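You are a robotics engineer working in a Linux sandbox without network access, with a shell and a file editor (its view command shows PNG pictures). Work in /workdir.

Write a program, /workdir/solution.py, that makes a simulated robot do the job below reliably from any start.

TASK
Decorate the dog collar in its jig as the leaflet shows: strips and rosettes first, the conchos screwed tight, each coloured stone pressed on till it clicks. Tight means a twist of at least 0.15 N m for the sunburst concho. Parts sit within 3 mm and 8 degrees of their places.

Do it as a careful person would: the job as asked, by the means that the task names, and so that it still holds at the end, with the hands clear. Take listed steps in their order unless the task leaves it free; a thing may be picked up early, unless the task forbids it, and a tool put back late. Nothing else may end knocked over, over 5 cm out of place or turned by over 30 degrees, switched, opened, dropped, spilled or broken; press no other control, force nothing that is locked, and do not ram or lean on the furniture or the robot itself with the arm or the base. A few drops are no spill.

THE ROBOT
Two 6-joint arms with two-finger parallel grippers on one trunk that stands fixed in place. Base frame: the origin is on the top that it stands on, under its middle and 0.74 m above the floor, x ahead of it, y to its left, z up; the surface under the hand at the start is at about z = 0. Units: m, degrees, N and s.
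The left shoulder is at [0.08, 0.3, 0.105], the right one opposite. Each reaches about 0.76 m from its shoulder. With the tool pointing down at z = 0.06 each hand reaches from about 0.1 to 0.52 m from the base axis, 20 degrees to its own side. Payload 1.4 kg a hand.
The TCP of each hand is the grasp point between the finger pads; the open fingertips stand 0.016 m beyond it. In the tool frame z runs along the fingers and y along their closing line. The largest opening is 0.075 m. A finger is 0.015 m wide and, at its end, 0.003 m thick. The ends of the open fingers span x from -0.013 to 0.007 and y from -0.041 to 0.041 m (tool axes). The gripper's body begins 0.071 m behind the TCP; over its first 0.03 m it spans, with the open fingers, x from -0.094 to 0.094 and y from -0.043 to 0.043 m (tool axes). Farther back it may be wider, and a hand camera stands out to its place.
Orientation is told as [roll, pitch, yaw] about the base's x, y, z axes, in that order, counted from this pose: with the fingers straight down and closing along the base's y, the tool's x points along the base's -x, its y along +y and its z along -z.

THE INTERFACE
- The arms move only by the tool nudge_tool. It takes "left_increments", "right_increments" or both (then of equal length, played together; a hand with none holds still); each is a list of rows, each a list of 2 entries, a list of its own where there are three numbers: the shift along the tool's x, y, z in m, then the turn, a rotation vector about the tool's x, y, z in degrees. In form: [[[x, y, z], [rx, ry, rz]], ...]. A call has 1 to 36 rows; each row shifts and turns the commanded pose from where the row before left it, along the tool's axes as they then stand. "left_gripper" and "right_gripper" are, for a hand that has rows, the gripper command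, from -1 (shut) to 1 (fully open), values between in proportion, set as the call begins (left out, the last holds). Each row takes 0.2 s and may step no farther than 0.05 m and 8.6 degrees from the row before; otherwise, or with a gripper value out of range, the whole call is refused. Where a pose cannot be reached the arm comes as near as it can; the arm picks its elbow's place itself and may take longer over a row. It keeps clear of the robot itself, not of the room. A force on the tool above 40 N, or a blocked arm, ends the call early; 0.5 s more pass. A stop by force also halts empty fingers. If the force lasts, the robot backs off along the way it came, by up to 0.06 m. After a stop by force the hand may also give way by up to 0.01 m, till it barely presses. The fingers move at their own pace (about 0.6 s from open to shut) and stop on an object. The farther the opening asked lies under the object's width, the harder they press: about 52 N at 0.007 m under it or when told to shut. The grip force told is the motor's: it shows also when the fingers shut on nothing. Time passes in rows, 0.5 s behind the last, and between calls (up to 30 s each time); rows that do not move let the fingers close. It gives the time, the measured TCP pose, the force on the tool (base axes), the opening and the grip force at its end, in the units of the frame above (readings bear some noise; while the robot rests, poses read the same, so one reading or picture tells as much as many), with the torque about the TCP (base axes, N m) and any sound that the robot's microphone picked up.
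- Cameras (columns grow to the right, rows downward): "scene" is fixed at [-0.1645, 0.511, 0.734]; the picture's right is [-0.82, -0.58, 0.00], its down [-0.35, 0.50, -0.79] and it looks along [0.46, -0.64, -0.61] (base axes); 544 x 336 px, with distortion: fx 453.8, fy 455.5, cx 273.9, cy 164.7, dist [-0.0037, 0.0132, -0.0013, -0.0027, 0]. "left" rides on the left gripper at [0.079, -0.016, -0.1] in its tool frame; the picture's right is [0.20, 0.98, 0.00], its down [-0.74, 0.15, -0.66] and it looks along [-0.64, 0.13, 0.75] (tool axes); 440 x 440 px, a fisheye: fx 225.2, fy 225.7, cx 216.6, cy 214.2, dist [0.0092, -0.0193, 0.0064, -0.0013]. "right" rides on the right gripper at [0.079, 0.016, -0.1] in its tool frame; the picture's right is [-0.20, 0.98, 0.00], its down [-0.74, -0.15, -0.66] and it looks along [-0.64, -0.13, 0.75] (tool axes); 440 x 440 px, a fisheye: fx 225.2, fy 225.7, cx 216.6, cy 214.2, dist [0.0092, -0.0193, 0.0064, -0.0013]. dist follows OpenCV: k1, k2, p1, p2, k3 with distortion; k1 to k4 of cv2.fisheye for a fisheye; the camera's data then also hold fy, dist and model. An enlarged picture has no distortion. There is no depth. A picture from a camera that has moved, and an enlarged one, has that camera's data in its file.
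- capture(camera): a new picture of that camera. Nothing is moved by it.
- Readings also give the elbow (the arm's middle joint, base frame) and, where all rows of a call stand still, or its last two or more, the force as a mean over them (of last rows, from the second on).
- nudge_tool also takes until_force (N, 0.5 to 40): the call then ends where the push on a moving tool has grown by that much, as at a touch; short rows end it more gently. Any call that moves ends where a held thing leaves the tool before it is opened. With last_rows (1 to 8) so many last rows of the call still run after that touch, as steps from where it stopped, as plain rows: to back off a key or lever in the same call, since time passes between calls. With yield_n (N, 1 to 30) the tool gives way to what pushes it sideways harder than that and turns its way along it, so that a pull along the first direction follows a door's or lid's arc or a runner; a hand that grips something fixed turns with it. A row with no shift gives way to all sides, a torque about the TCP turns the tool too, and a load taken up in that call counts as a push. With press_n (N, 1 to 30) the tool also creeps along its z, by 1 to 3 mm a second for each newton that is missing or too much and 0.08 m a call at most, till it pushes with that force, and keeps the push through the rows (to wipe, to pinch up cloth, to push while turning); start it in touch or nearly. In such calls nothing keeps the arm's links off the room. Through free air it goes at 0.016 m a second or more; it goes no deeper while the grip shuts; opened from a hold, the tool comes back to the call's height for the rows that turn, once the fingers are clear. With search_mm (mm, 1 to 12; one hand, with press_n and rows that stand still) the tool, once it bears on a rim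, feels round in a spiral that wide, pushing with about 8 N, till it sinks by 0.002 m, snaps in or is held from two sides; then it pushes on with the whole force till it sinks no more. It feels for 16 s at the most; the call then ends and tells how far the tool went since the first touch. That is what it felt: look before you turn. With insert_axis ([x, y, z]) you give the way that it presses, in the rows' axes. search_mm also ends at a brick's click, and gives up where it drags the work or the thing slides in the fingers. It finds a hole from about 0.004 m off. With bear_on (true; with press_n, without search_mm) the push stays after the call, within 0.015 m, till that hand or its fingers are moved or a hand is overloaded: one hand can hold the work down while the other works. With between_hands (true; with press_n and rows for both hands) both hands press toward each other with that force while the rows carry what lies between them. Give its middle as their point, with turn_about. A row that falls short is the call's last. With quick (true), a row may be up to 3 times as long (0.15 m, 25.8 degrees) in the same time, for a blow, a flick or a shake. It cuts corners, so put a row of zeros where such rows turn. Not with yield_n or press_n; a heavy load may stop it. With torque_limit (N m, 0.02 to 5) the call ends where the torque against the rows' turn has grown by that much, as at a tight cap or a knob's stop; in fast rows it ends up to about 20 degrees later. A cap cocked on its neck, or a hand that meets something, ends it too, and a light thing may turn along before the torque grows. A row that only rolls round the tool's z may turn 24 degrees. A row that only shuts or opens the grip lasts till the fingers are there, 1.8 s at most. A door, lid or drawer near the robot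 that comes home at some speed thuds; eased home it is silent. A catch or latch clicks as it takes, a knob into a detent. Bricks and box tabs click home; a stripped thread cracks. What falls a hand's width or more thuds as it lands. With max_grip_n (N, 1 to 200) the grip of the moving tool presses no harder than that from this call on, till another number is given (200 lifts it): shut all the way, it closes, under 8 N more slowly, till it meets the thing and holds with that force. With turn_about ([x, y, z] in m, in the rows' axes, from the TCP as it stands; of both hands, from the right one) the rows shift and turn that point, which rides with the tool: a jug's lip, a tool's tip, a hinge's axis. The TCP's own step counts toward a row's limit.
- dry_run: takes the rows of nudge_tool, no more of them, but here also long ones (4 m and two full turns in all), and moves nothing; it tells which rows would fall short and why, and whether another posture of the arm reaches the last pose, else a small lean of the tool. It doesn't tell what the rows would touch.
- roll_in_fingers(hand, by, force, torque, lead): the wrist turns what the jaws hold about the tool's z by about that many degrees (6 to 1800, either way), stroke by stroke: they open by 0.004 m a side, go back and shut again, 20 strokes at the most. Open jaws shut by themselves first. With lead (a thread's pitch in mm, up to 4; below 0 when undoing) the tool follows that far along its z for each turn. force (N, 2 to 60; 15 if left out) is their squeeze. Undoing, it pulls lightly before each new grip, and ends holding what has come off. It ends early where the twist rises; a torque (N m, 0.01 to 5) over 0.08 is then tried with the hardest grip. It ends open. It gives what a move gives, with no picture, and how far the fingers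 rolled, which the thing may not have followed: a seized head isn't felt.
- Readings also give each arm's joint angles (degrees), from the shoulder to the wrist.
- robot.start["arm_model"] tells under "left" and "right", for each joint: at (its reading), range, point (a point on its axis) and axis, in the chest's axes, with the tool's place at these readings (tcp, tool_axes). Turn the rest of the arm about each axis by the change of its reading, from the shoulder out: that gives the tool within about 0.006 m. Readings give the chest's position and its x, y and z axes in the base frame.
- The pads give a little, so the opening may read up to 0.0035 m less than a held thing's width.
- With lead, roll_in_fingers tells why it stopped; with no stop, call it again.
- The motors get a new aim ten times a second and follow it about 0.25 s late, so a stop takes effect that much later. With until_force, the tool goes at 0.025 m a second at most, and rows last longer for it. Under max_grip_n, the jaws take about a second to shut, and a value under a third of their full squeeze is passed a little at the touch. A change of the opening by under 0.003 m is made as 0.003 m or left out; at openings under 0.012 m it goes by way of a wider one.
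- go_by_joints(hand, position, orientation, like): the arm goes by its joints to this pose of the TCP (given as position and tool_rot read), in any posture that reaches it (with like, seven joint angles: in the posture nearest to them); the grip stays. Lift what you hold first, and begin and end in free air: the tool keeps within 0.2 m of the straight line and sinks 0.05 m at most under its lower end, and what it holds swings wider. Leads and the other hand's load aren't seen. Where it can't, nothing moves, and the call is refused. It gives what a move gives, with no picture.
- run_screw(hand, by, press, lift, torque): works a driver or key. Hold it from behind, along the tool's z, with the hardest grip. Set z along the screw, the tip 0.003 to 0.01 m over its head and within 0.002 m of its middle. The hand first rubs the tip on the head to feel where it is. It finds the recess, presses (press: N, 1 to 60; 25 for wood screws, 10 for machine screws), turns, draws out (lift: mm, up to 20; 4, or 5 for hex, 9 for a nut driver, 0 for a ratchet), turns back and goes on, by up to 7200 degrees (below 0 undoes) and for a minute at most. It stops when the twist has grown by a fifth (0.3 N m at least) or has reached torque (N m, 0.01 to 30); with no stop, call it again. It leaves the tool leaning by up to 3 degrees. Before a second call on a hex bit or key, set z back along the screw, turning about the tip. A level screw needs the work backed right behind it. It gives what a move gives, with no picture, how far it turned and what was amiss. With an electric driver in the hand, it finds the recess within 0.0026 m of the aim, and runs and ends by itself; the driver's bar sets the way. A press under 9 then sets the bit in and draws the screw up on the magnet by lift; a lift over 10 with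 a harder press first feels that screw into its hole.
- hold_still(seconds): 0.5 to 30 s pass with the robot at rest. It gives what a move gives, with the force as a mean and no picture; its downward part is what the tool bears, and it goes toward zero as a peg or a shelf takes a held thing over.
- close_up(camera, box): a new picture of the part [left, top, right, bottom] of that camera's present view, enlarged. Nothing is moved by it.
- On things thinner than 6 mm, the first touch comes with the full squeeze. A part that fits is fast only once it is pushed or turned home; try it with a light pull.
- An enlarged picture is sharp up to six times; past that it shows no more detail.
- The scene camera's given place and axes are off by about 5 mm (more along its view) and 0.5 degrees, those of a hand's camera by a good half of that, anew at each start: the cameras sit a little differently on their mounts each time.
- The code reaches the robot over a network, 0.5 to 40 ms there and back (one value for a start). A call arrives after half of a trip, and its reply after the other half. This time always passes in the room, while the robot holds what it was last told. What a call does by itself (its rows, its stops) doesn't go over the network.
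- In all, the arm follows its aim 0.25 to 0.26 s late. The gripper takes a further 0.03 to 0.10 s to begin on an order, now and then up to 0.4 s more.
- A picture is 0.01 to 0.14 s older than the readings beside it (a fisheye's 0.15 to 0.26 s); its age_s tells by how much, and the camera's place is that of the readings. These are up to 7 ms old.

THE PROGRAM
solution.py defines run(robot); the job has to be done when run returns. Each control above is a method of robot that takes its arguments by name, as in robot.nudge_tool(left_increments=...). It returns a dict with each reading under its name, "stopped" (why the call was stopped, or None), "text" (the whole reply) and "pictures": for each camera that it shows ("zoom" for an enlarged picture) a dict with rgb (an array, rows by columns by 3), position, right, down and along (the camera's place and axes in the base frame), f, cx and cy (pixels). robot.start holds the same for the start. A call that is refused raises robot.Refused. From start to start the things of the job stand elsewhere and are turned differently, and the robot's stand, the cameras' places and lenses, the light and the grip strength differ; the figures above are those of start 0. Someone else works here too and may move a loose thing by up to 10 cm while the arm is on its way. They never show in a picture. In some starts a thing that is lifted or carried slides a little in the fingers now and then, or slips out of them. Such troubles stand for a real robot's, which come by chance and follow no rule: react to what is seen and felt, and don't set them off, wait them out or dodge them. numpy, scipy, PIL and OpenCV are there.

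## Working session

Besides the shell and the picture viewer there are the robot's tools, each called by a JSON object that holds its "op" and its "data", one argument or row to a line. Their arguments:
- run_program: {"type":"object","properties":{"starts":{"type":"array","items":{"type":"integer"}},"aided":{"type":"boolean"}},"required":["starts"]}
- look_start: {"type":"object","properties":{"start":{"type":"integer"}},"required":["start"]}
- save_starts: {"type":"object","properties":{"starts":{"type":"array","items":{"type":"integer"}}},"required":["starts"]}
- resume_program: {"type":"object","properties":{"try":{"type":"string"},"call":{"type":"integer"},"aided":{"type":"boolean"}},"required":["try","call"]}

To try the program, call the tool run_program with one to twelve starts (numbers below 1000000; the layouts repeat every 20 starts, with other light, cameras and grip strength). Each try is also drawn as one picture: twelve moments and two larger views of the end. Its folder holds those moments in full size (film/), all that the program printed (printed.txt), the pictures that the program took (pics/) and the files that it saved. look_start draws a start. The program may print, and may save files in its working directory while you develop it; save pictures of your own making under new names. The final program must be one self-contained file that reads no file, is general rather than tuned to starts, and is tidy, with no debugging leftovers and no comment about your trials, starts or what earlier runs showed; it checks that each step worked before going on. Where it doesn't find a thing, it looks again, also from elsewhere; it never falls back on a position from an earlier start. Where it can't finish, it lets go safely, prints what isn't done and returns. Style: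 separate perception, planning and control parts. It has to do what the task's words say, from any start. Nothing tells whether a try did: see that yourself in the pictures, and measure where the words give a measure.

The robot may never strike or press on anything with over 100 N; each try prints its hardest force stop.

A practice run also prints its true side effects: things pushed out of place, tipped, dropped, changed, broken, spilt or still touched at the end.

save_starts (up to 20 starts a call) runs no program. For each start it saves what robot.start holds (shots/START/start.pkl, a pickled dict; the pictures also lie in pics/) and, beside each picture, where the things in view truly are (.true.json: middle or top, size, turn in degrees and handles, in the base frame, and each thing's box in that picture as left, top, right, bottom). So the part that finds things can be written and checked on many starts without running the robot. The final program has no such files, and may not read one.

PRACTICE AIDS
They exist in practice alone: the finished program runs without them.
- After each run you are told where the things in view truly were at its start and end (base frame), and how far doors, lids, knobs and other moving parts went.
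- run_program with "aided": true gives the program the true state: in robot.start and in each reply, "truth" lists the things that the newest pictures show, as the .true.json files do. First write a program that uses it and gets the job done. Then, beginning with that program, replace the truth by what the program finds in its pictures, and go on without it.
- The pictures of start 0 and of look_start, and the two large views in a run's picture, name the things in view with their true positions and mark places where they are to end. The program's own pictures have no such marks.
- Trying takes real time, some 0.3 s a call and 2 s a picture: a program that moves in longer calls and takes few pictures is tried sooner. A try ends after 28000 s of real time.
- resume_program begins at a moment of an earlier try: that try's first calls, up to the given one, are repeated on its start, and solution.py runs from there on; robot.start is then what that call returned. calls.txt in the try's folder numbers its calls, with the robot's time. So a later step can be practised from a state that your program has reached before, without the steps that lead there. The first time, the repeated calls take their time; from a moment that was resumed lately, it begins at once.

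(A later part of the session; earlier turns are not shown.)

```bash
cd /workdir; ls -R runs/003_start1; head -c 900 runs/003_start1/printed.txt; cat runs/003_start1/calls.txt; cat > mont.py <<'EOF'
import sys, cv2, numpy as np, os
def mont(files, out, cols=3, scale=1.0, label=True):
    ims=[cv2.imread(f) for f in files]
    ims=[cv2.resize(i,None,fx=scale,fy=scale,interpolation=cv2.INTER_AREA if scale<1 else cv2.INTER_CUBIC) for i in ims]
    h=max(i.shape[0] for i in ims); w=max(i.shape[1] for i in ims)
    rows=(len(ims)+cols-1)//cols
    M=np.zeros((rows*h,cols*w,3),np.uint8)
    for k,i in enumerate(ims):
        if label: cv2.putText(i,os.path.basename(files[k])[:-4],(3,14),0,0.45,(0,255,255),1)
        M[(k//cols)*h:(k//cols)*h+i.shape[0],(k%cols)*w:(k%cols)*w+i.shape[1]]=i
    cv2.imwrite(out,M)
if __name__=='__main__':
    mont(sys.argv[4:],sys.argv[1],int(sys.argv[2]),float(sys.argv[3]))
EOF
python3 mont.py pics/a.png 3 1 $(ls runs/003_start1/pics/*zoom*.png)
```

```text
runs/003_start1:
calls.txt
film
film.png
pics
printed.txt
solution.py

runs/003_start1/film:
00_0s.png
01_0s.png
02_0s.png
03_0s.png
04_0s.png
05_0s.png
06_0s.png
07_0s.png
08_0s.png
09_0s.png
10_0s.png
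11_0s.png

runs/003_start1/pics:
000_left.json
000_left.png
000_right.json
000_right.png
000_scene.json
000_scene.png
001_zoom.json
001_zoom.png
002_zoom.json
002_zoom.png
003_zoom.json
003_zoom.png
004_zoom.json
004_zoom.png
005_zoom.json
005_zoom.png
006_zoom.json
006_zoom.png
007_zoom.json
007_zoom.png
008_zoom.json
008_zoom.png
009_zoom.json
009_zoom.png
010_zoom.json
010_zoom.png
011_zoom.json
011_zoom.png
/workdir/runs/003_start1 ['.link', 'solution.py', 'printed.txt', 'pics'] 3.13.15 (main, Aug  5 2026, 12:25:43) [GCC 15.3.0] 2
['Refused', 'start']
[{'name': 'leather overlay strip', 'centre': [0.395, 0.209, 0.018], 'size': [0.098, 0.026, 0.003], 'yaw': -94.0, 'tilt': 0, 'foot_top_z': [0.016, 0.019]}, {'name': 'leather overlay strip', 'centre': [0.385, -0.135, 0.018], 'size': [0.098, 0.026, 0.003], 'yaw': -90.0, 'tilt': 0, 'foot_top_z': [0.016, 0.019]}, {'name': 'leather rosette', 'centre': [0.325, 0.125, 0.018], 'size': [0.036, 0.036, 0.003], 'yaw': -90.0, 'tilt': 0, 'foot_top_z': [0.016, 0.019]}, {'name': 'leather rosette', 'centre': [0.325, -0.165, 0.018], 'size': [0.036, 0.036, 0.003], 'yaw': -90.0, 'tilt': 0, 'foot_top_z': [0.016, 0.019]}, {'name': 'leather rosette', 'centre': [0.325, 0.245, 0.018], 'size': [0.036, 0.036, 0.003], 'yaw': -90.0, 'tilt': 0, 'foot_top_z': [0.016, 0.019]}1 0.0 s close_up
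2 0.1 s close_up
3 0.1 s close_up
4 0.1 s close_up
5 0.1 s close_up
6 0.1 s close_up
7 0.1 s close_up
8 0.1 s close_up
9 0.2 s close_up
10 0.2 s close_up
11 0.2 s close_up
```

View /workdir/pics/a.png

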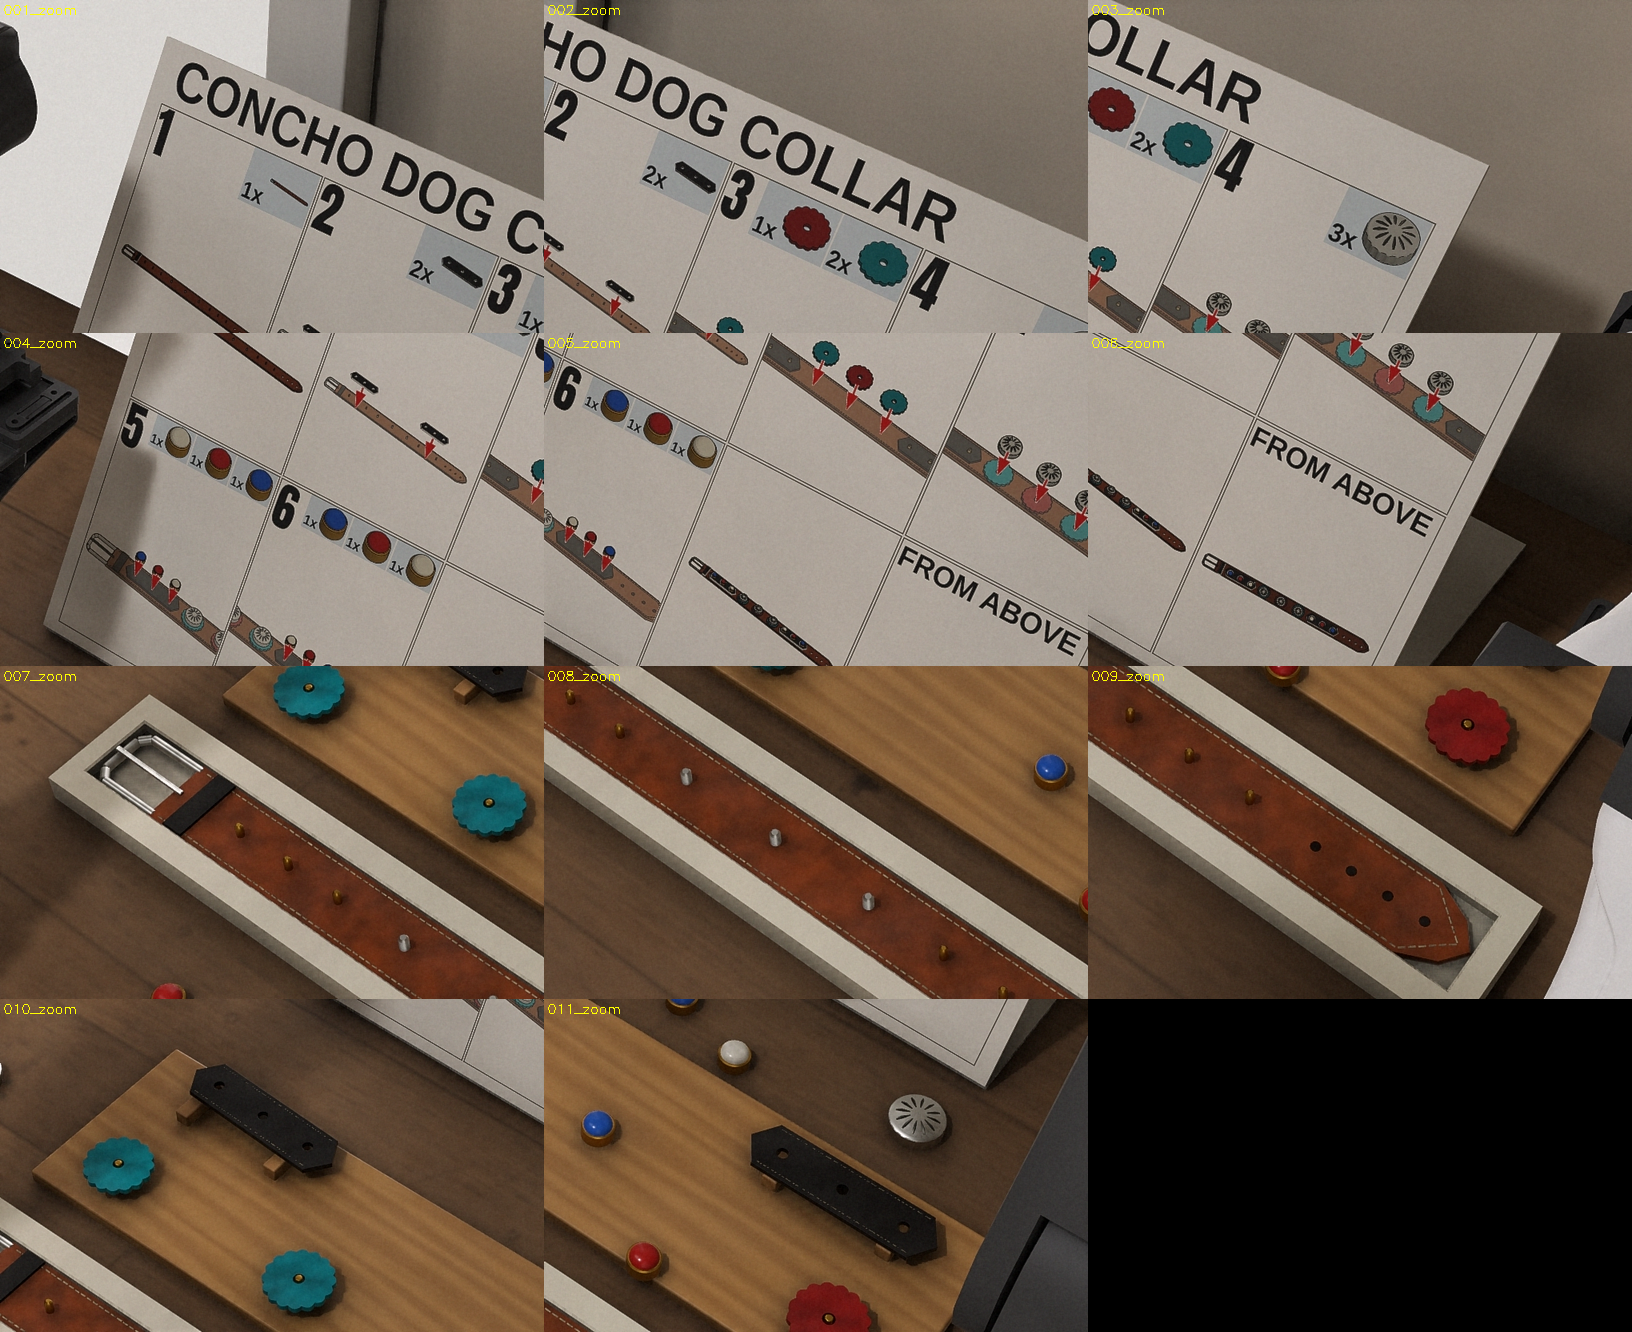

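```bash
cd /workdir; cat > solution.py <<'EOF'
import numpy as np, os, sys, time
def show(tag,r,t0):
    print(tag,'dt=%.2f'%(time.time()-t0),'t',r.get('time'),r.get('right_position'),r.get('right_tool_rot'),r.get('right_force'),r.get('right_joint angles'),r['stopped'],list(r['pictures']))
def run(robot):
    Z=[[0,0,0],[0,0,0]]
    t0=time.time(); r=robot.nudge_tool(right_increments=[Z]); show('zero',r,t0); print(r['text']); print(r.keys())
    t0=time.time(); r=robot.nudge_tool(right_increments=[Z]); show('zero',r,t0)
    t0=time.time(); r=robot.nudge_tool(right_increments=[[[0.025,0.03,0],[0,0,0]]]*5,left_increments=[[[0.025,-0.015,0],[0,0,0]]]*5); show('go',r,t0)
    t0=time.time(); r=robot.capture(camera='right'); show('cap',r,t0); print(r['text'])
    t0=time.time(); r=robot.capture(camera='left'); show('cap',r,t0)
    t0=time.time(); r=robot.close_up(camera='right',box=[160,100,280,220]); show('zoom',r,t0); print({k:(v if k!='rgb' else v.shape) for k,v in r['pictures']['zoom'].items()})
    t0=time.time(); r=robot.hold_still(seconds=0.5); show('hold',r,t0); print(r['text'])
    for ax in range(3):
        for sg in (1,-1):
            for k in range(10):
                d=[0,0,0]; d[ax]=0.001*sg
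                t0=time.time(); r=robot.nudge_tool(right_increments=[[d,[0,0,0]]]); show('step %d %d'%(ax,sg),r,t0)
    t0=time.time(); r=robot.dry_run(right_increments=[[[0.2,0,0],[0,0,0]]]); print(r['text'])
    t0=time.time(); r=robot.go_by_joints(hand='right',position=[0.22,-0.15,0.08],orientation=[0,0,0]); show('joints',r,t0); print(r['text'])
    t0=time.time(); r=robot.capture(camera='right'); show('cap',r,t0)
    t0=time.time(); r=robot.capture(camera='scene'); show('cap',r,t0)
EOF
```

```text
(no output)
```

{"op": "run_program", "data": {
  "starts": [0]
}}

```text
start 0: the program ran to its end; ended at 48 s after 71 calls; force stops 0; side effects: none; picture: runs/004_start0/film.png
truly, at the start (base frame, m): leather overlay strip middle [0.34, 0.042, 0.018], turned -87.0 degrees; leather overlay strip middle [0.346, -0.282, 0.018], turned -90.0 degrees; leather rosette middle [0.275, -0.025, 0.018], turned -90.0 degrees; leather rosette middle [0.275, -0.315, 0.018], turned -90.0 degrees; leather rosette middle [0.275, 0.095, 0.018], turned -90.0 degrees; sunburst concho middle [0.257, 0.239, 0.005], turned 98.0 degrees; sunburst concho middle [0.235, -0.425, 0.005], turned -144.0 degrees; sunburst concho middle [0.255, -0.162, 0.013], turned 159.0 degrees; stone stud middle [0.309, -0.374, 0.006], turned -79.0 degrees; stone stud middle [0.384, -0.301, 0.006], turned -111.0 degrees; stone stud middle [0.285, -0.231, 0.014], turned -171.0 degrees; stone stud middle [0.398, -0.194, 0.006], turned -45.0 degrees; stone stud middle [0.39, -0.012, 0.006], turned 142.0 degrees; stone stud middle [0.315, 0.143, 0.01], turned 160.0 degrees; knurled pommel nut middle [0.315, 0.305, 0.011], turned 90.0 degrees; steel butt ring middle [0.32,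 0.38, 0.005], turned -90.0 degrees
truly, at the end (base frame, m): leather overlay strip middle [0.34, 0.042, 0.018], turned -87.0 degrees; leather overlay strip middle [0.346, -0.282, 0.018], turned -90.0 degrees; leather rosette middle [0.275, -0.025, 0.018], turned -90.0 degrees; leather rosette middle [0.275, -0.315, 0.018], turned -90.0 degrees; leather rosette middle [0.275, 0.095, 0.018], turned -90.0 degrees; sunburst concho middle [0.257, 0.239, 0.005], turned 98.0 degrees; sunburst concho middle [0.235, -0.425, 0.005], turned -144.0 degrees; sunburst concho middle [0.255, -0.162, 0.013], turned 159.0 degrees; stone stud middle [0.309, -0.374, 0.006], turned -79.0 degrees; stone stud middle [0.285, -0.231, 0.014], turned -171.0 degrees; stone stud middle [0.398, -0.194, 0.006], turned -45.0 degrees; stone stud middle [0.39, -0.012, 0.006], turned 142.0 degrees; stone stud middle [0.315, 0.143, 0.01], turned 160.0 degrees; dog collar middle [0.19, -0.112, 0.015], turned -90.0 degrees; knurled pommel nut middle [0.315, 0.305, 0.011], turned 90.0 degrees; leather handle ring middle [0.24, 0.325, 0.007], turned -90.0 degrees
 -0.1458, 0.117] [0.5, 1.7, 0.5] [1.6, 1.5, 1.3] [30.5, 6.7, 0.0, 99.6, 74.9, 88.7, 30.1] None []
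step 2 1 dt=0.40 t 40.0 [0.2706, -0.1458, 0.1165] [0.5, 1.7, 0.5] [1.7, 1.3, 0.6] [30.5, 6.7, 0.0, 99.7, 74.7, 88.7, 30.1] None []
step 2 -1 dt=0.38 t 40.7 [0.2706, -0.1458, 0.1165] [0.5, 1.7, 0.5] [1.2, 0.6, 1.3] [30.5, 6.7, 0.0, 99.7, 74.8, 88.7, 30.1] None []
step 2 -1 dt=0.41 t 41.4 [0.2704, -0.1459, 0.1165] [0.5, 1.8, 0.5] [0.5, 0.5, 0.6] [30.5, 6.7, 0.0, 99.7, 74.8, 88.7, 30.1] None []
step 2 -1 dt=0.39 t 42.1 [0.2703, -0.146, 0.1167] [0.5, 1.8, 0.4] [0.2, 0.3, -0.1] [30.5, 6.7, 0.0, 99.7, 74.9, 88.7, 30.0] None []
step 2 -1 dt=0.61 t 42.8 [0.2704, -0.146, 0.1166] [0.5, 1.8, 0.4] [-0.7, 0.1, -0.7] [30.5, 6.7, 0.0, 99.7, 74.8, 88.7, 30.0] None []
step 2 -1 dt=0.47 t 43.5 [0.2701, -0.1461, 0.1167] [0.4, 1.8, 0.5] [-1.0, -0.4, -1.7] [30.5, 6.8, 0.0, 99.7, 74.9, 88.7, 30.0] None []
step 2 -1 dt=0.67 t 44.2 [0.2703, -0.1461, 0.1171] [0.5, 1.8, 0.4] [-1.3, 0.5, -1.3] [30.5, 6.8, 0.0, 99.6, 75.0, 88.7, 30.0] None []
step 2 -1 dt=0.50 t 44.9 [0.2707, -0.146, 0.1176] [0.5, 1.7, 0.4] [-0.9, 0.0, -1.1] [30.5, 6.7, 0.0, 99.4, 75.0, 88.7, 30.0] None []
step 2 -1 dt=0.40 t 45.7 [0.2714, -0.1457, 0.1186] [0.6, 1.6, 0.4] [-1.3, 0.1, -0.3] [30.5, 6.7, 0.0, 99.2, 75.1, 88.7, 30.0] None []
step 2 -1 dt=0.41 t 46.4 [0.2713, -0.1459, 0.1193] [0.6, 1.6, 0.4] [-0.9, 0.6, -0.9] [30.5, 6.7, 0.0, 99.1, 75.3, 88.7, 30.0] None []
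step 2 -1 dt=0.45 t 47.1 [0.2713, -0.1456, 0.1208] [0.6, 1.6, 0.4] [0.0, 0.0, -1.7] [30.5, 6.7, 0.0, 98.7, 75.6, 88.7, 30.0] None []
every row is in reach
joints dt=0.74 t 48.0 [0.2209, -0.1493, 0.0808] [0.0, 0.9, 0.3] [2.9, 1.5, 1.3] [36.1, -2.2, 0.0, 117.0, 65.9, 89.5, 35.7] None []
time: 48.0
left_position: [0.273, 0.2206, 0.1156]
left_tool_rot: [-0.4, 1.2, -0.1]
left_force: [1.5, -1.2, 0.9]
left_ft_torque: [-0.02, 0.04, -0.03]
left_opening: 0.075
left_gripper_force: 0.1
left_joint angles: [16.7, 0.3, 0.0, 106.7, 74.0, 89.2, 16.7]
left_elbow: [0.0799, 0.2941, 0.369]
right_position: [0.2209, -0.1493, 0.0808]
right_tool_rot: [0.0, 0.9, 0.3]
right_force: [2.9, 1.5, 1.3]
right_ft_torque: [-0.01, 0.08, 0.04]
right_opening: 0.075
right_gripper_force: 0.0
right_joint angles: [36.1, -2.2, 0.0, 117.0, 65.9, 89.5, 35.7]
right_elbow: [0.068, -0.2939, 0.369]
chest position: [0.0001, 0.0, 0.1047]
chest axes: [[1.0, 0.0, 0.0], [0.0, 1.0, 0.0], [0.0, 0.0, 1.0]]
cap dt=0.71 t None None None None None None ['right']
cap dt=0.40 t None None None None None None ['scene']
```

```bash
cd /workdir; cat runs/004_start0/printed.txt | cut -c1-170 | head -135; ls runs/004_start0/pics; python3 mont.py pics/a.png 3 1.2 $(ls runs/004_start0/pics/*.png | tail -n +4)
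```

```text
zero dt=0.42 t 0.7 [0.3982, -0.2949, 0.1207] [0.7, 1.2, 0.6] [0.7, -0.4, -0.6] [0.5, 26.0, 0.0, 73.7, 81.4, 89.3, -0.1] None []
time: 0.7
left_position: [0.3988, 0.2949, 0.1156]
left_tool_rot: [-0.5, 0.3, 0.1]
left_force: [-1.0, 0.4, 0.6]
left_mean force: [0.3, 0.27, -0.15]
left_ft_torque: [-0.03, -0.01, -0.02]
left_opening: 0.075
left_gripper_force: 0.0
left_joint angles: [0.5, 25.1, 0.0, 76.0, 79.1, 89.5, 0.6]
left_elbow: [0.192, 0.2989, 0.3441]
right_position: [0.3982, -0.2949, 0.1207]
right_tool_rot: [0.7, 1.2, 0.6]
right_force: [0.7, -0.4, -0.6]
right_mean force: [-0.09, -0.19, -0.23]
right_ft_torque: [-0.03, 0.03, 0.0]
right_opening: 0.075
right_gripper_force: 0.1
right_joint angles: [0.5, 26.0, 0.0, 73.7, 81.4, 89.3, -0.1]
right_elbow: [0.1959, -0.299, 0.3421]
right joints allow a turn about the tool's z of: [120.0, -120.0]
chest position: [0.0001, 0.0, 0.1047]
chest axes: [[1.0, 0.0, 0.0], [0.0, 1.0, 0.0], [0.0, 0.0, 1.0]]
dict_keys(['stopped', 'text', 'time', 'left_position', 'left_tool_rot', 'left_force', 'left_mean force', 'left_ft_torque', 'left_opening', 'left_gripper_force', 'left_joi
zero dt=0.40 t 1.4 [0.3982, -0.2949, 0.1207] [0.7, 1.2, 0.6] [0.5, 0.3, 0.7] [0.5, 26.0, 0.0, 73.7, 81.4, 89.3, -0.1] None []
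go dt=0.85 t 3.0 [0.2715, -0.1471, 0.1237] [0.4, 1.9, 0.8] [3.4, 1.2, 1.0] [30.3, 7.0, 0.0, 97.8, 76.7, 88.7, 29.5] None []
cap dt=0.71 t None None None None None None ['right']
taken
cap dt=0.60 t None None None None None None ['left']
zoom dt=0.56 t None None None None None None ['zoom']
{'position': array([ 0.1961, -0.1319,  0.2267]), 'right': array([ 1.899e-01,  9.819e-01, -9.000e-04]), 'down': array([ 0.7621, -0.1469,  0.6306]), 'along': array([ 0.6189
hold dt=0.47 t 4.0 [0.2713, -0.1471, 0.1237] [0.4, 2.0, 0.9] [2.4, 0.6, 1.4] [30.3, 7.0, 0.0, 97.8, 76.7, 88.7, 29.4] None []
time: 4.0
left_position: [0.2738, 0.2211, 0.1158]
left_tool_rot: [-0.5, 1.2, 0.1]
left_force: [2.0, -0.5, 0.2]
left_mean force: [2.21, -0.23, 1.12]
left_ft_torque: [0.02, 0.03, -0.01]
left_opening: 0.075
left_gripper_force: 0.1
left_joint angles: [16.6, 0.5, 0.0, 106.4, 74.1, 89.2, 16.6]
left_elbow: [0.0809, 0.2941, 0.3691]
right_position: [0.2713, -0.1471, 0.1237]
right_tool_rot: [0.4, 2.0, 0.9]
right_force: [2.4, 0.6, 1.4]
right_mean force: [1.65, 0.93, 0.92]
right_ft_torque: [-0.01, -0.01, -0.02]
right_opening: 0.075
right_gripper_force: 0.1
right_joint angles: [30.3, 7.0, 0.0, 97.8, 76.7, 88.7, 29.4]
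right_elbow: [0.1052, -0.2739, 0.3672]
chest position: [0.0001, 0.0, 0.1047]
chest axes: [[1.0, 0.0, 0.0], [0.0, 1.0, 0.0], [0.0, 0.0, 1.0]]
step 0 1 dt=0.38 t 4.8 [0.2707, -0.1469, 0.1235] [0.3, 2.0, 0.8] [1.8, 0.8, 1.2] [30.4, 6.9, 0.0, 98.0, 76.7, 88.7, 29.6] None []
step 0 1 dt=0.41 t 5.5 [0.2704, -0.1469, 0.124] [0.4, 1.9, 0.8] [1.8, 1.6, -0.7] [30.4, 6.8, 0.0, 98.0, 76.7, 88.7, 29.6] None []
step 0 1 dt=0.71 t 6.2 [0.2691, -0.1477, 0.1238] [0.4, 2.0, 0.8] [2.1, 1.0, 0.3] [30.4, 6.5, 0.0, 98.3, 76.7, 88.7, 29.6] None []
step 0 1 dt=0.49 t 6.9 [0.2685, -0.1472, 0.1239] [0.4, 2.0, 0.7] [2.5, 1.1, 0.3] [30.6, 6.4, 0.0, 98.4, 76.7, 88.7, 29.8] None []
step 0 1 dt=0.41 t 7.6 [0.2672, -0.1477, 0.1239] [0.4, 2.0, 0.7] [0.5, 0.5, 1.3] [30.6, 6.1, 0.0, 98.8, 76.6, 88.7, 29.8] None []
step 0 1 dt=0.36 t 8.3 [0.2662, -0.1471, 0.1238] [0.4, 2.0, 0.7] [1.3, 0.8, 0.8] [30.8, 6.0, 0.0, 98.9, 76.6, 88.7, 30.0] None []
step 0 1 dt=0.42 t 9.0 [0.2654, -0.1468, 0.1238] [0.4, 2.0, 0.7] [3.5, 1.7, 2.1] [30.9, 5.9, 0.0, 99.0, 76.6, 88.7, 30.2] None []
step 0 1 dt=0.42 t 9.8 [0.2638, -0.1477, 0.1238] [0.3, 2.0, 0.7] [0.6, 0.7, 0.6] [30.9, 5.6, 0.0, 99.4, 76.6, 88.7, 30.2] None []
step 0 1 dt=0.37 t 10.5 [0.2637, -0.1476, 0.1245] [0.4, 1.9, 0.7] [1.5, 1.2, 0.7] [30.9, 5.4, 0.0, 99.4, 76.6, 88.7, 30.2] None []
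step 0 1 dt=0.95 t 11.2 [0.2622, -0.1474, 0.1243] [0.4, 2.0, 0.8] [1.9, 1.4, 1.4] [31.1, 5.2, 0.0, 99.7, 76.6, 88.7, 30.4] None []
step 0 -1 dt=0.46 t 11.9 [0.2623, -0.1476, 0.1242] [0.4, 2.0, 0.7] [2.0, 1.1, 0.3] [31.1, 5.2, 0.0, 99.7, 76.6, 88.7, 30.3] None []
step 0 -1 dt=0.36 t 12.6 [0.2623, -0.1476, 0.1242] [0.4, 2.0, 0.7] [0.8, 1.0, 0.4] [31.1, 5.2, 0.0, 99.7, 76.6, 88.7, 30.3] None []
step 0 -1 dt=0.40 t 13.3 [0.2624, -0.1476, 0.1242] [0.4, 2.0, 0.7] [-0.3, -0.6, -0.1] [31.1, 5.2, 0.0, 99.7, 76.6, 88.7, 30.3] None []
step 0 -1 dt=0.37 t 14.0 [0.2627, -0.1479, 0.1242] [0.3, 2.0, 0.6] [-0.4, -0.8, -1.5] [31.0, 5.2, 0.0, 99.7, 76.6, 88.7, 30.3] None []
step 0 -1 dt=0.43 t 14.8 [0.2628, -0.1482, 0.1239] [0.4, 2.0, 0.6] [-2.4, -0.4, -1.5] [30.9, 5.3, 0.0, 99.7, 76.6, 88.7, 30.3] None []
step 0 -1 dt=0.41 t 15.5 [0.2641, -0.1481, 0.125] [0.5, 1.8, 0.5] [-1.5, -0.5, -1.9] [30.8, 5.3, 0.0, 99.4, 76.6, 88.7, 30.3] None []
step 0 -1 dt=0.42 t 16.2 [0.2641, -0.148, 0.1251] [0.5, 1.8, 0.5] [-1.2, -0.9, -0.2] [30.8, 5.3, 0.0, 99.4, 76.6, 88.7, 30.3] None []
step 0 -1 dt=0.61 t 16.9 [0.2652, -0.1474, 0.1252] [0.5, 1.7, 0.5] [-2.1, -0.4, 0.0] [30.8, 5.4, 0.0, 99.1, 76.6, 88.7, 30.3] None []
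step 0 -1 dt=0.47 t 17.6 [0.2657, -0.1471, 0.1256] [0.6, 1.6, 0.5] [-2.7, -0.9, -0.9] [30.8, 5.5, 0.0, 99.0, 76.6, 88.7, 30.3] None []
step 0 -1 dt=0.42 t 18.3 [0.2671, -0.1475, 0.1255] [0.6, 1.6, 0.5] [-1.3, -1.2, -0.4] [30.6, 5.7, 0.0, 98.8, 76.6, 88.7, 30.1] None []
step 1 1 dt=0.39 t 19.0 [0.268, -0.1468, 0.1258] [0.6, 1.5, 0.5] [-1.5, -2.4, -0.9] [30.6, 5.9, 0.0, 98.5, 76.6, 88.7, 30.1] None []
step 1 1 dt=0.46 t 19.8 [0.2681, -0.1466, 0.1257] [0.6, 1.5, 0.5] [-2.1, -0.3, 0.1] [30.7, 5.9, 0.0, 98.5, 76.6, 88.7, 30.1] None []
step 1 1 dt=0.39 t 20.5 [0.2682, -0.146, 0.1252] [0.6, 1.6, 0.6] [-1.9, -1.6, -0.1] [30.8, 6.1, 0.0, 98.4, 76.6, 88.7, 30.2] None []
step 1 1 dt=0.56 t 21.2 [0.2684, -0.1451, 0.1256] [0.6, 1.5, 0.7] [-1.9, -1.9, -0.1] [30.9, 6.2, 0.0, 98.2, 76.6, 88.7, 30.2] None []
step 1 1 dt=0.54 t 21.9 [0.269, -0.1443, 0.1258] [0.7, 1.5, 0.7] [-2.3, -1.4, -0.9] [30.9, 6.3, 0.0, 98.0, 76.6, 88.7, 30.2] None []
step 1 1 dt=0.81 t 22.6 [0.2691, -0.1442, 0.1258] [0.7, 1.4, 0.7] [-0.6, -1.0, -0.8] [31.0, 6.3, 0.0, 98.0, 76.6, 88.7, 30.2] None []
step 1 1 dt=0.52 t 23.3 [0.269, -0.1423, 0.1258] [0.6, 1.5, 0.8] [-2.1, -2.3, -1.6] [31.3, 6.6, 0.0, 97.7, 76.6, 88.7, 30.5] None []
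step 1 1 dt=0.70 t 24.2 [0.2698, -0.1407, 0.1259] [0.7, 1.4, 0.8] [0.5, -0.3, -0.3] [31.5, 6.7, 0.0, 97.5, 76.5, 88.7, 30.7] None []
step 1 1 dt=0.45 t 24.9 [0.2695, -0.1403, 0.1256] [0.7, 1.5, 0.7] [-1.3, -1.1, -0.9] [31.6, 6.8, 0.0, 97.5, 76.6, 88.7, 30.8] None []
step 1 1 dt=0.62 t 25.7 [0.269, -0.1392, 0.126] [0.7, 1.4, 0.7] [-1.1, -1.9, -1.6] [31.8, 6.8, 0.0, 97.4, 76.6, 88.7, 31.1] None []
step 1 -1 dt=0.42 t 26.4 [0.2693, -0.1393, 0.126] [0.7, 1.4, 0.7] [-0.2, 0.5, -0.5] [31.8, 6.8, 0.0, 97.4, 76.6, 88.7, 31.0] None []
step 1 -1 dt=0.44 t 27.1 [0.2695, -0.1397, 0.126] [0.7, 1.4, 0.6] [-0.8, -0.6, 0.2] [31.7, 6.8, 0.0, 97.4, 76.6, 88.7, 31.0] None []
step 1 -1 dt=0.81 t 27.8 [0.2698, -0.14, 0.1259] [0.7, 1.4, 0.6] [-0.3, -0.5, 0.0] [31.6, 6.8, 0.0, 97.4, 76.6, 88.7, 31.0] None []
step 1 -1 dt=0.75 t 28.5 [0.27, -0.1403, 0.1259] [0.7, 1.4, 0.5] [0.4, 1.2, 1.0] [31.5, 6.8, 0.0, 97.4, 76.6, 88.7, 31.0] None []
step 1 -1 dt=0.73 t 29.2 [0.2701, -0.1406, 0.126] [0.7, 1.4, 0.5] [-0.1, -0.5, -0.3] [31.5, 6.8, 0.0, 97.4, 76.6, 88.7, 31.0] None []
step 1 -1 dt=0.72 t 29.9 [0.2707, -0.1414, 0.1259] [0.7, 1.4, 0.4] [0.8, 1.1, 0.6] [31.2, 6.8, 0.0, 97.4, 76.6, 88.7, 30.8] None []
step 1 -1 dt=0.55 t 30.7 [0.2707, -0.1415, 0.1258] [0.7, 1.4, 0.4] [-0.1, 1.2, 1.1] [31.2, 6.8, 0.0, 97.4, 76.6, 88.7, 30.8] None []
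step 1 -1 dt=0.56 t 31.4 [0.2713, -0.1428, 0.1259] [0.7, 1.4, 0.4] [0.5, 0.9, 0.9] [31.0, 6.8, 0.0, 97.5, 76.6, 88.7, 30.5] None []
step 1 -1 dt=0.49 t 32.1 [0.2713, -0.1436, 0.1258] [0.6, 1.5, 0.4] [-0.2, 1.0, -0.8] [30.8, 6.8, 0.0, 97.5, 76.7, 88.7, 30.4] None []
step 1 -1 dt=0.79 t 32.8 [0.2724, -0.1446, 0.1254] [0.7, 1.4, 0.4] [0.0, 1.5, 0.4] [30.6, 6.8, 0.0, 97.5, 76.6, 88.7, 30.2] None []
step 2 1 dt=0.42 t 33.5 [0.2715, -0.1448, 0.125] [0.6, 1.5, 0.4] [1.2, 0.9, 1.2] [30.6, 6.8, 0.0, 97.7, 76.5, 88.7, 30.2] None []
step 2 1 dt=0.39 t 34.2 [0.271, -0.1455, 0.1238] [0.5, 1.7, 0.5] [0.3, 0.4, 0.3] [30.5, 6.8, 0.0, 98.0, 76.5, 88.7, 30.1] None []
step 2 1 dt=0.60 t 35.0 [0.2709, -0.146, 0.1231] [0.5, 1.8, 0.5] [1.4, 1.0, 0.6] [30.5, 6.8, 0.0, 98.2, 76.4, 88.7, 30.0] None []
step 2 1 dt=0.54 t 35.7 [0.2707, -0.1459, 0.1217] [0.5, 1.8, 0.5] [1.6, 1.4, 0.5] [30.5, 6.7, 0.0, 98.5, 76.0, 88.7, 30.0] None []
step 2 1 dt=0.57 t 36.4 [0.2712, -0.1456, 0.1212] [0.6, 1.6, 0.5] [2.2, 1.8, 2.1] [30.5, 6.8, 0.0, 98.6, 75.8, 88.7, 30.0] None []
step 2 1 dt=0.46 t 37.1 [0.2708, -0.1459, 0.12] [0.5, 1.7, 0.5] [3.1, 1.5, 1.1] [30.5, 6.7, 0.0, 98.9, 75.6, 88.7, 30.0] None []
step 2 1 dt=0.37 t 37.8 [0.2713, -0.1455, 0.1188] [0.6, 1.6, 0.5] [1.8, 1.6, 1.3] [30.5, 6.8, 0.0, 99.1, 75.2, 88.7, 30.1] None []
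step 2 1 dt=0.72 t 38.5 [0.2712, -0.1455, 0.1175] [0.5, 1.6, 0.5] [0.7, 1.4, 1.6] [30.5, 6.8, 0.0, 99.4, 74.9, 88.7, 30.1] None []
step 2 1 dt=0.41 t 39.2 [0.2706, -0.1458, 0.117] [0.5, 1.7, 0.5] [1.6, 1.5, 1.3] [30.5, 6.7, 0.0, 99.6, 74.9, 88.7, 30.1] None []
step 2 1 dt=0.40 t 40.0 [0.2706, -0.1458, 0.1165] [0.5, 1.7, 0.5] [1.7, 1.3, 0.6] [30.5, 6.7, 0.0, 99.7, 74.7, 88.7, 30.1] None []
step 2 -1 dt=0.38 t 40.7 [0.2706, -0.1458, 0.1165] [0.5, 1.7, 0.5] [1.2, 0.6, 1.3] [30.5, 6.7, 0.0, 99.7, 74.8, 88.7, 30.1] None []
step 2 -1 dt=0.41 t 41.4 [0.2704, -0.1459, 0.1165] [0.5, 1.8, 0.5] [0.5, 0.5, 0.6] [30.5, 6.7, 0.0, 99.7, 74.8, 88.7, 30.1] None []
step 2 -1 dt=0.39 t 42.1 [0.2703, -0.146, 0.1167] [0.5, 1.8, 0.4] [0.2, 0.3, -0.1] [30.5, 6.7, 0.0, 99.7, 74.9, 88.7, 30.0] None []
step 2 -1 dt=0.61 t 42.8 [0.2704, -0.146, 0.1166] [0.5, 1.8, 0.4] [-0.7, 0.1, -0.7] [30.5, 6.7, 0.0, 99.7, 74.8, 88.7, 30.0] None []
step 2 -1 dt=0.47 t 43.5 [0.2701, -0.1461, 0.1167] [0.4, 1.8, 0.5] [-1.0, -0.4, -1.7] [30.5, 6.8, 0.0, 99.7, 74.9, 88.7, 30.0] None []
step 2 -1 dt=0.67 t 44.2 [0.2703, -0.1461, 0.1171] [0.5, 1.8, 0.4] [-1.3, 0.5, -1.3] [30.5, 6.8, 0.0, 99.6, 75.0, 88.7, 30.0] None []
step 2 -1 dt=0.50 t 44.9 [0.2707, -0.146, 0.1176] [0.5, 1.7, 0.4] [-0.9, 0.0, -1.1] [30.5, 6.7, 0.0, 99.4, 75.0, 88.7, 30.0] None []
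step 2 -1 dt=0.40 t 45.7 [0.2714, -0.1457, 0.1186] [0.6, 1.6, 0.4] [-1.3, 0.1, -0.3] [30.5, 6.7, 0.0, 99.2, 75.1, 88.7, 30.0] None []
step 2 -1 dt=0.41 t 46.4 [0.2713, -0.1459, 0.1193] [0.6, 1.6, 0.4] [-0.9, 0.6, -0.9] [30.5, 6.7, 0.0, 99.1, 75.3, 88.7, 30.0] None []
step 2 -1 dt=0.45 t 47.1 [0.2713, -0.1456, 0.1208] [0.6, 1.6, 0.4] [0.0, 0.0, -1.7] [30.5, 6.7, 0.0, 98.7, 75.6, 88.7, 30.0] None []
every row is in reach
joints dt=0.74 t 48.0 [0.2209, -0.1493, 0.0808] [0.0, 0.9, 0.3] [2.9, 1.5, 1.3] [36.1, -2.2, 0.0, 117.0, 65.9, 89.5, 35.7] None []
time: 48.0
left_position: [0.273, 0.2206, 0.1156]
left_tool_rot: [-0.4, 1.2, -0.1]
left_force: [1.5, -1.2, 0.9]
left_ft_torque: [-0.02, 0.04, -0.03]
left_opening: 0.075
left_gripper_force: 0.1
left_joint angles: [16.7, 0.3, 0.0, 106.7, 74.0, 89.2, 16.7]
left_elbow: [0.0799, 0.2941, 0.369]
right_position: [0.2209, -0.1493, 0.0808]
right_tool_rot: [0.0, 0.9, 0.3]
right_force: [2.9, 1.5, 1.3]
right_ft_torque: [-0.01, 0.08, 0.04]
right_opening: 0.075
right_gripper_force: 0.0
right_joint angles: [36.1, -2.2, 0.0, 117.0, 65.9, 89.5, 35.7]
right_elbow: [0.068, -0.2939, 0.369]
chest position: [0.0001, 0.0, 0.1047]
chest axes: [[1.0, 0.0, 0.0], [0.0, 1.0, 0.0], [0.0, 0.0, 1.0]]
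cap dt=0.71 t None None None None None None ['right']
000_left.json
000_left.png
000_right.json
000_right.png
000_scene.json
000_scene.png
004_right.json
004_right.png
005_left.json
005_left.png
006_zoom.json
006_zoom.png
078_right.json
078_right.png
079_scene.json
079_scene.png
```

View /workdir/pics/a.png

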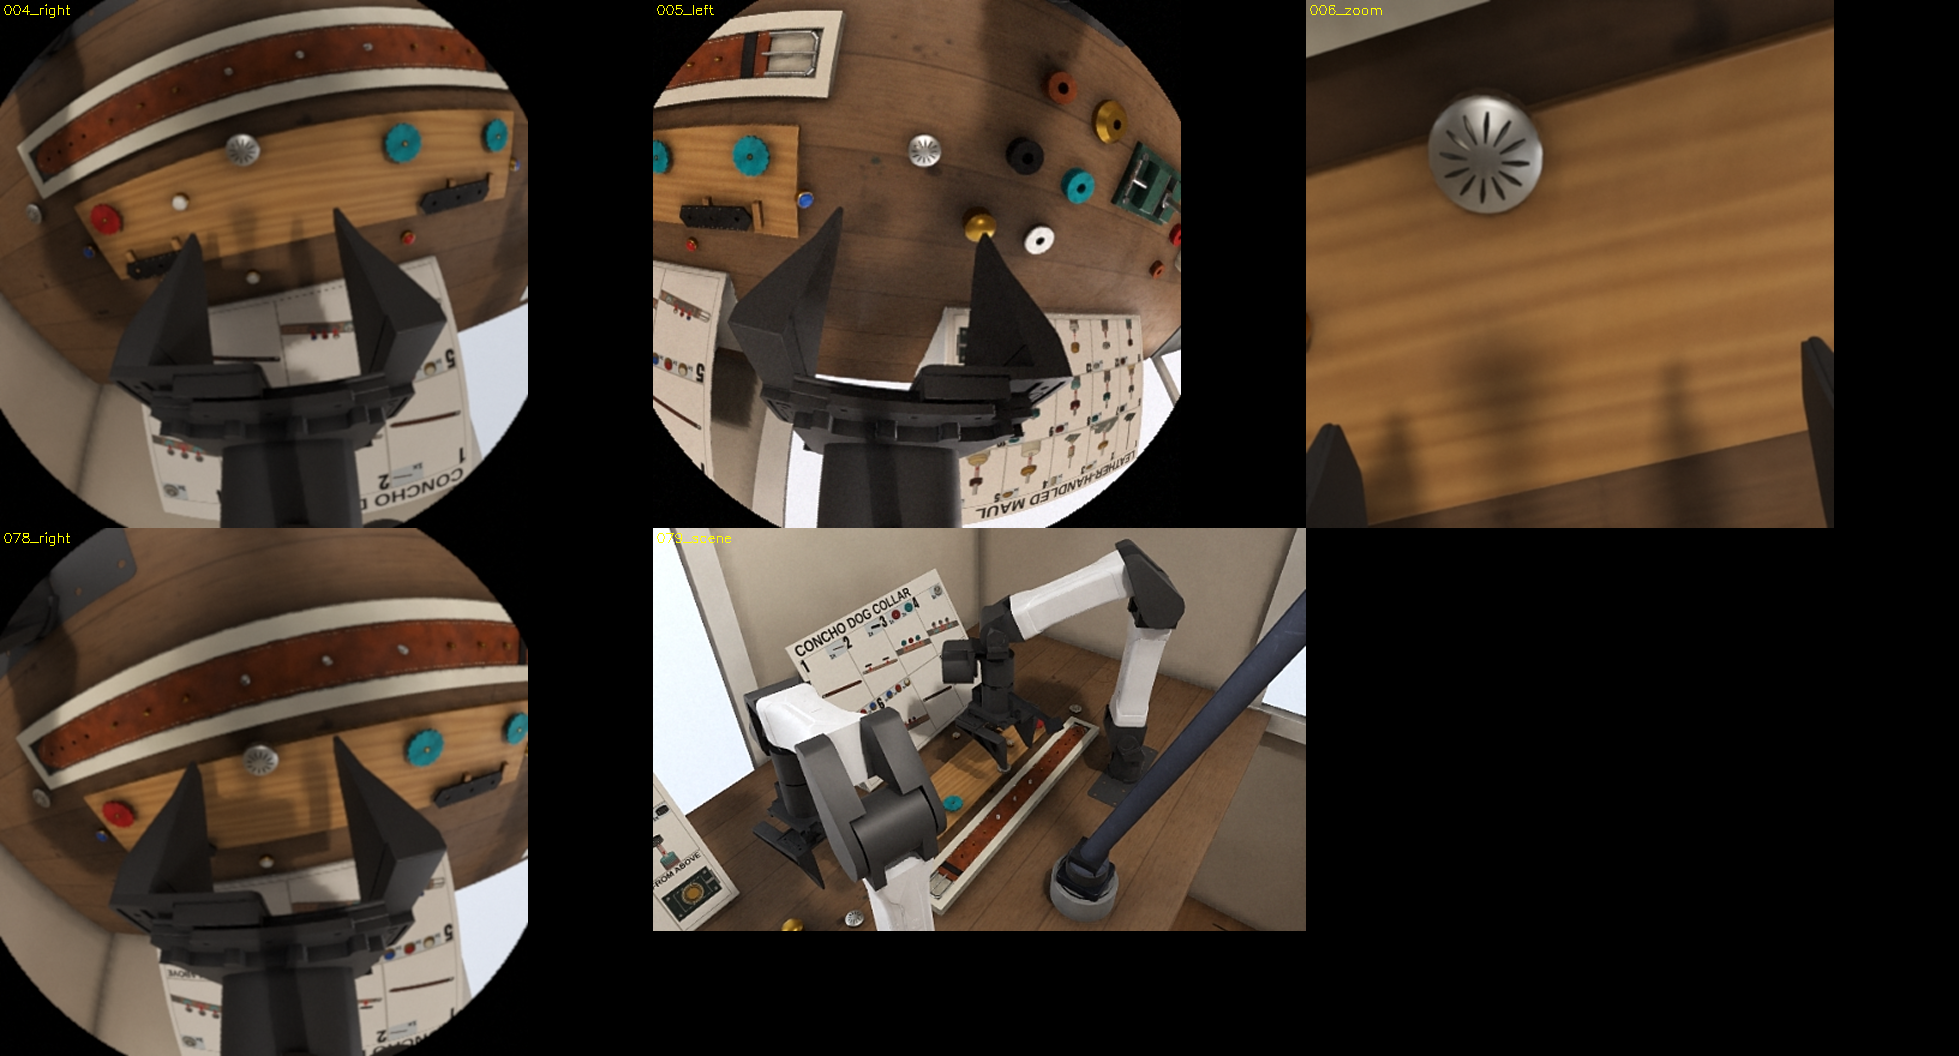

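View /workdir/runs/004_start0/film.png

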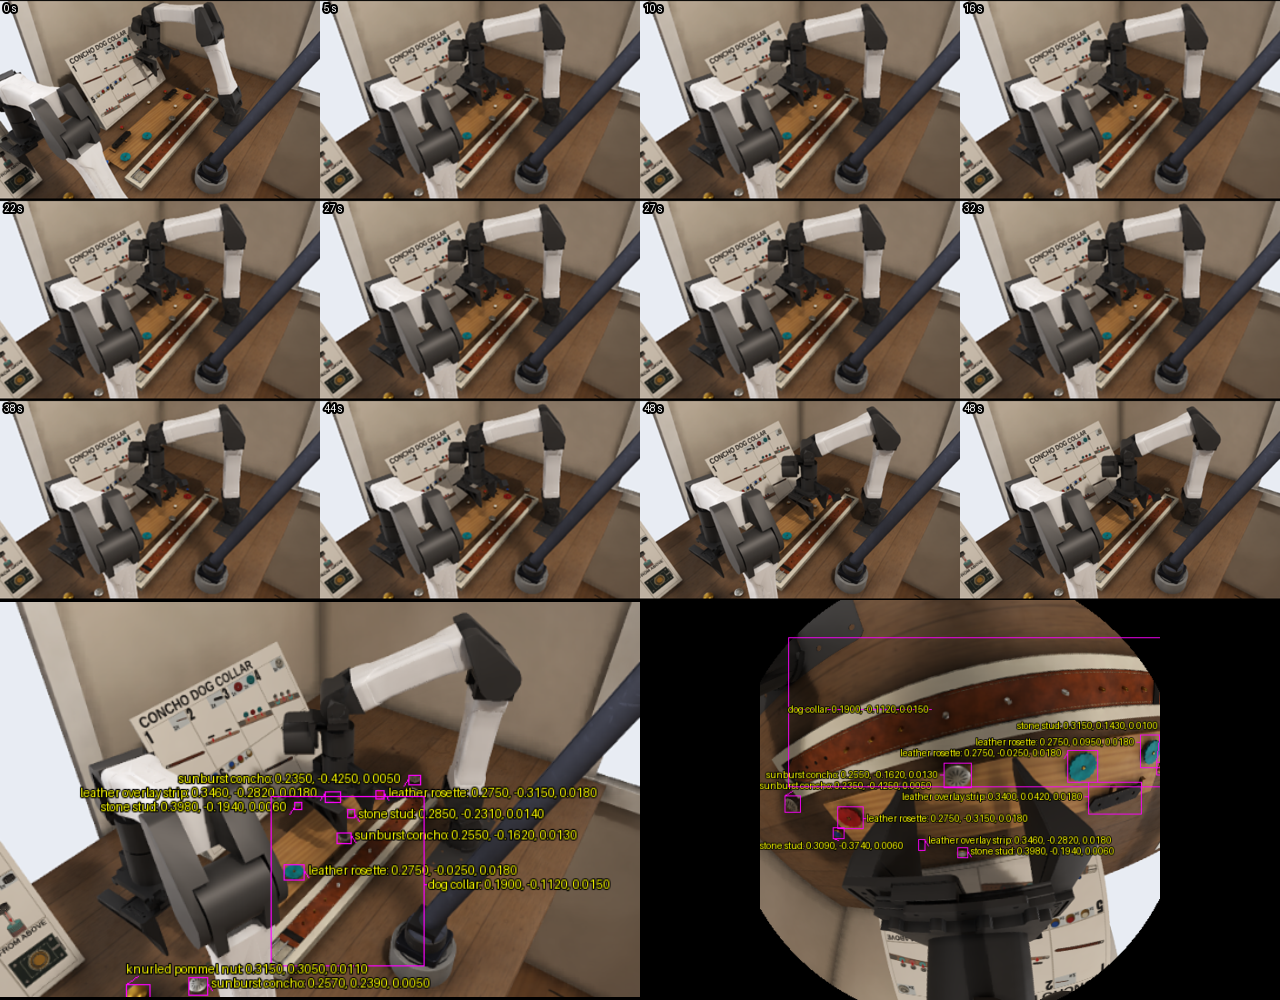

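```bash
mkdir -p /workdir/dev; cd /workdir; cat > dev/lib0.py <<'EOF'
import numpy as np, cv2, time, pickle, os
from scipy.spatial.transform import Rotation as Rot
R_DOWN=np.diag([-1.,1.,-1.])
def rpy2R(rpy): return Rot.from_euler('xyz',rpy,degrees=True).as_matrix()@R_DOWN
def R2rpy(R): return Rot.from_matrix(R@R_DOWN.T).as_euler('xyz',degrees=True)
def project(p,X):
    X=np.atleast_2d(X); A=np.array([p['right'],p['down'],p['along']]); c=(X-p['position'])@A.T
    f=p['f']; fy=p.get('fy',f)
    if p.get('model')=='fisheye':
        r=np.hypot(c[:,0],c[:,1])+1e-12; th=np.arctan2(r,c[:,2]); k=p['dist']
        td=th*(1+k[0]*th**2+k[1]*th**4+k[2]*th**6+k[3]*th**8)
        x=c[:,0]/r*td; y=c[:,1]/r*td
    else:
        x=c[:,0]/c[:,2]; y=c[:,1]/c[:,2]
        if p.get('model')=='radial':
            k1,k2,p1,p2,k3=p['dist']; r2=x*x+y*y; g=1+k1*r2+k2*r2**2+k3*r2**3
            x,y=x*g+2*p1*x*y+p2*(r2+2*x*x), y*g+p1*(r2+2*y*y)+2*p2*x*y
    return np.c_[f*x+p['cx'],fy*y+p['cy']]
class Rec:
    def __init__(s,robot): s.robot=robot; s.log=[('start',{},robot.start)]; s.last=robot.start; s.Refused=robot.Refused; s.start=robot.start
    def __getattr__(s,n):
        def f(**k):
            r=getattr(s.robot,n)(**k); s.log.append((n,k,r))
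            if 'time' in r: s.last=r
            return r
        return f
    def save(s,name='log.pkl'): pickle.dump(s.log,open(name,'wb'))
    def pose(s,h): return np.array(s.last[h+'_position']),rpy2R(s.last[h+'_tool_rot'])
    def rows(s,h,p,R,step=0.03,ang=7):
        p0,R0=s.pose(h); rv=Rot.from_matrix(R0.T@R).as_rotvec()
        n=int(max(1,np.ceil(np.linalg.norm(p-p0)/step),np.ceil(np.degrees(np.linalg.norm(rv))/ang)))
        out=[]; Rc=R0
        for i in range(n):
            out.append([(Rc.T@(p-p0)/n).tolist(),np.degrees(rv/n).tolist()]); Rc=Rc@Rot.from_rotvec(rv/n).as_matrix()
        return out
    def go(s,h,p,rpy=(0,0,0),**k):
        return s.nudge_tool(**{h+'_increments':s.rows(h,np.array(p,float),rpy2R(rpy))},**k)
    def zoom(s,cam,pic,X,times):
        u=project(pic,X)[0]; H,W=pic['rgb'].shape[:2]; w=W/times; h=H/times
        l=min(max(u[0]-w/2,0),W-w); t=min(max(u[1]-h/2,0),H-h)
        return s.close_up(camera=cam,box=[l,t,l+w,t+h])['pictures']['zoom']
EOF
cat dev/lib0.py > solution.py; cat >> solution.py <<'EOF'
def run(robot):
    r=Rec(robot)
    ros=sorted([t['centre'] for t in robot.start['truth'] if 'rosette' in t['name']],key=lambda c:c[1])
    x0=ros[0][0]-0.085; y0=ros[0][1]+0.205
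    r.go('right',[0.3,-0.3,0.2]); r.go('left',[0.3,0.3,0.2])
    r.go('right',[0.27,-0.5,0.2],(0,0,-45)); r.go('left',[0.27,0.5,0.2],(0,0,45))
    pic=r.capture(camera='scene')['pictures']['scene']
    r.zoom('scene',pic,[x0+0.32,y0,0.11],2.6)
    for dy in (0.2,0.1,0,-0.1,-0.2):
        r.zoom('scene',pic,[x0+0.03,y0+dy,0.015],5)
    r.save()
EOF
```

```text
(no output)
```

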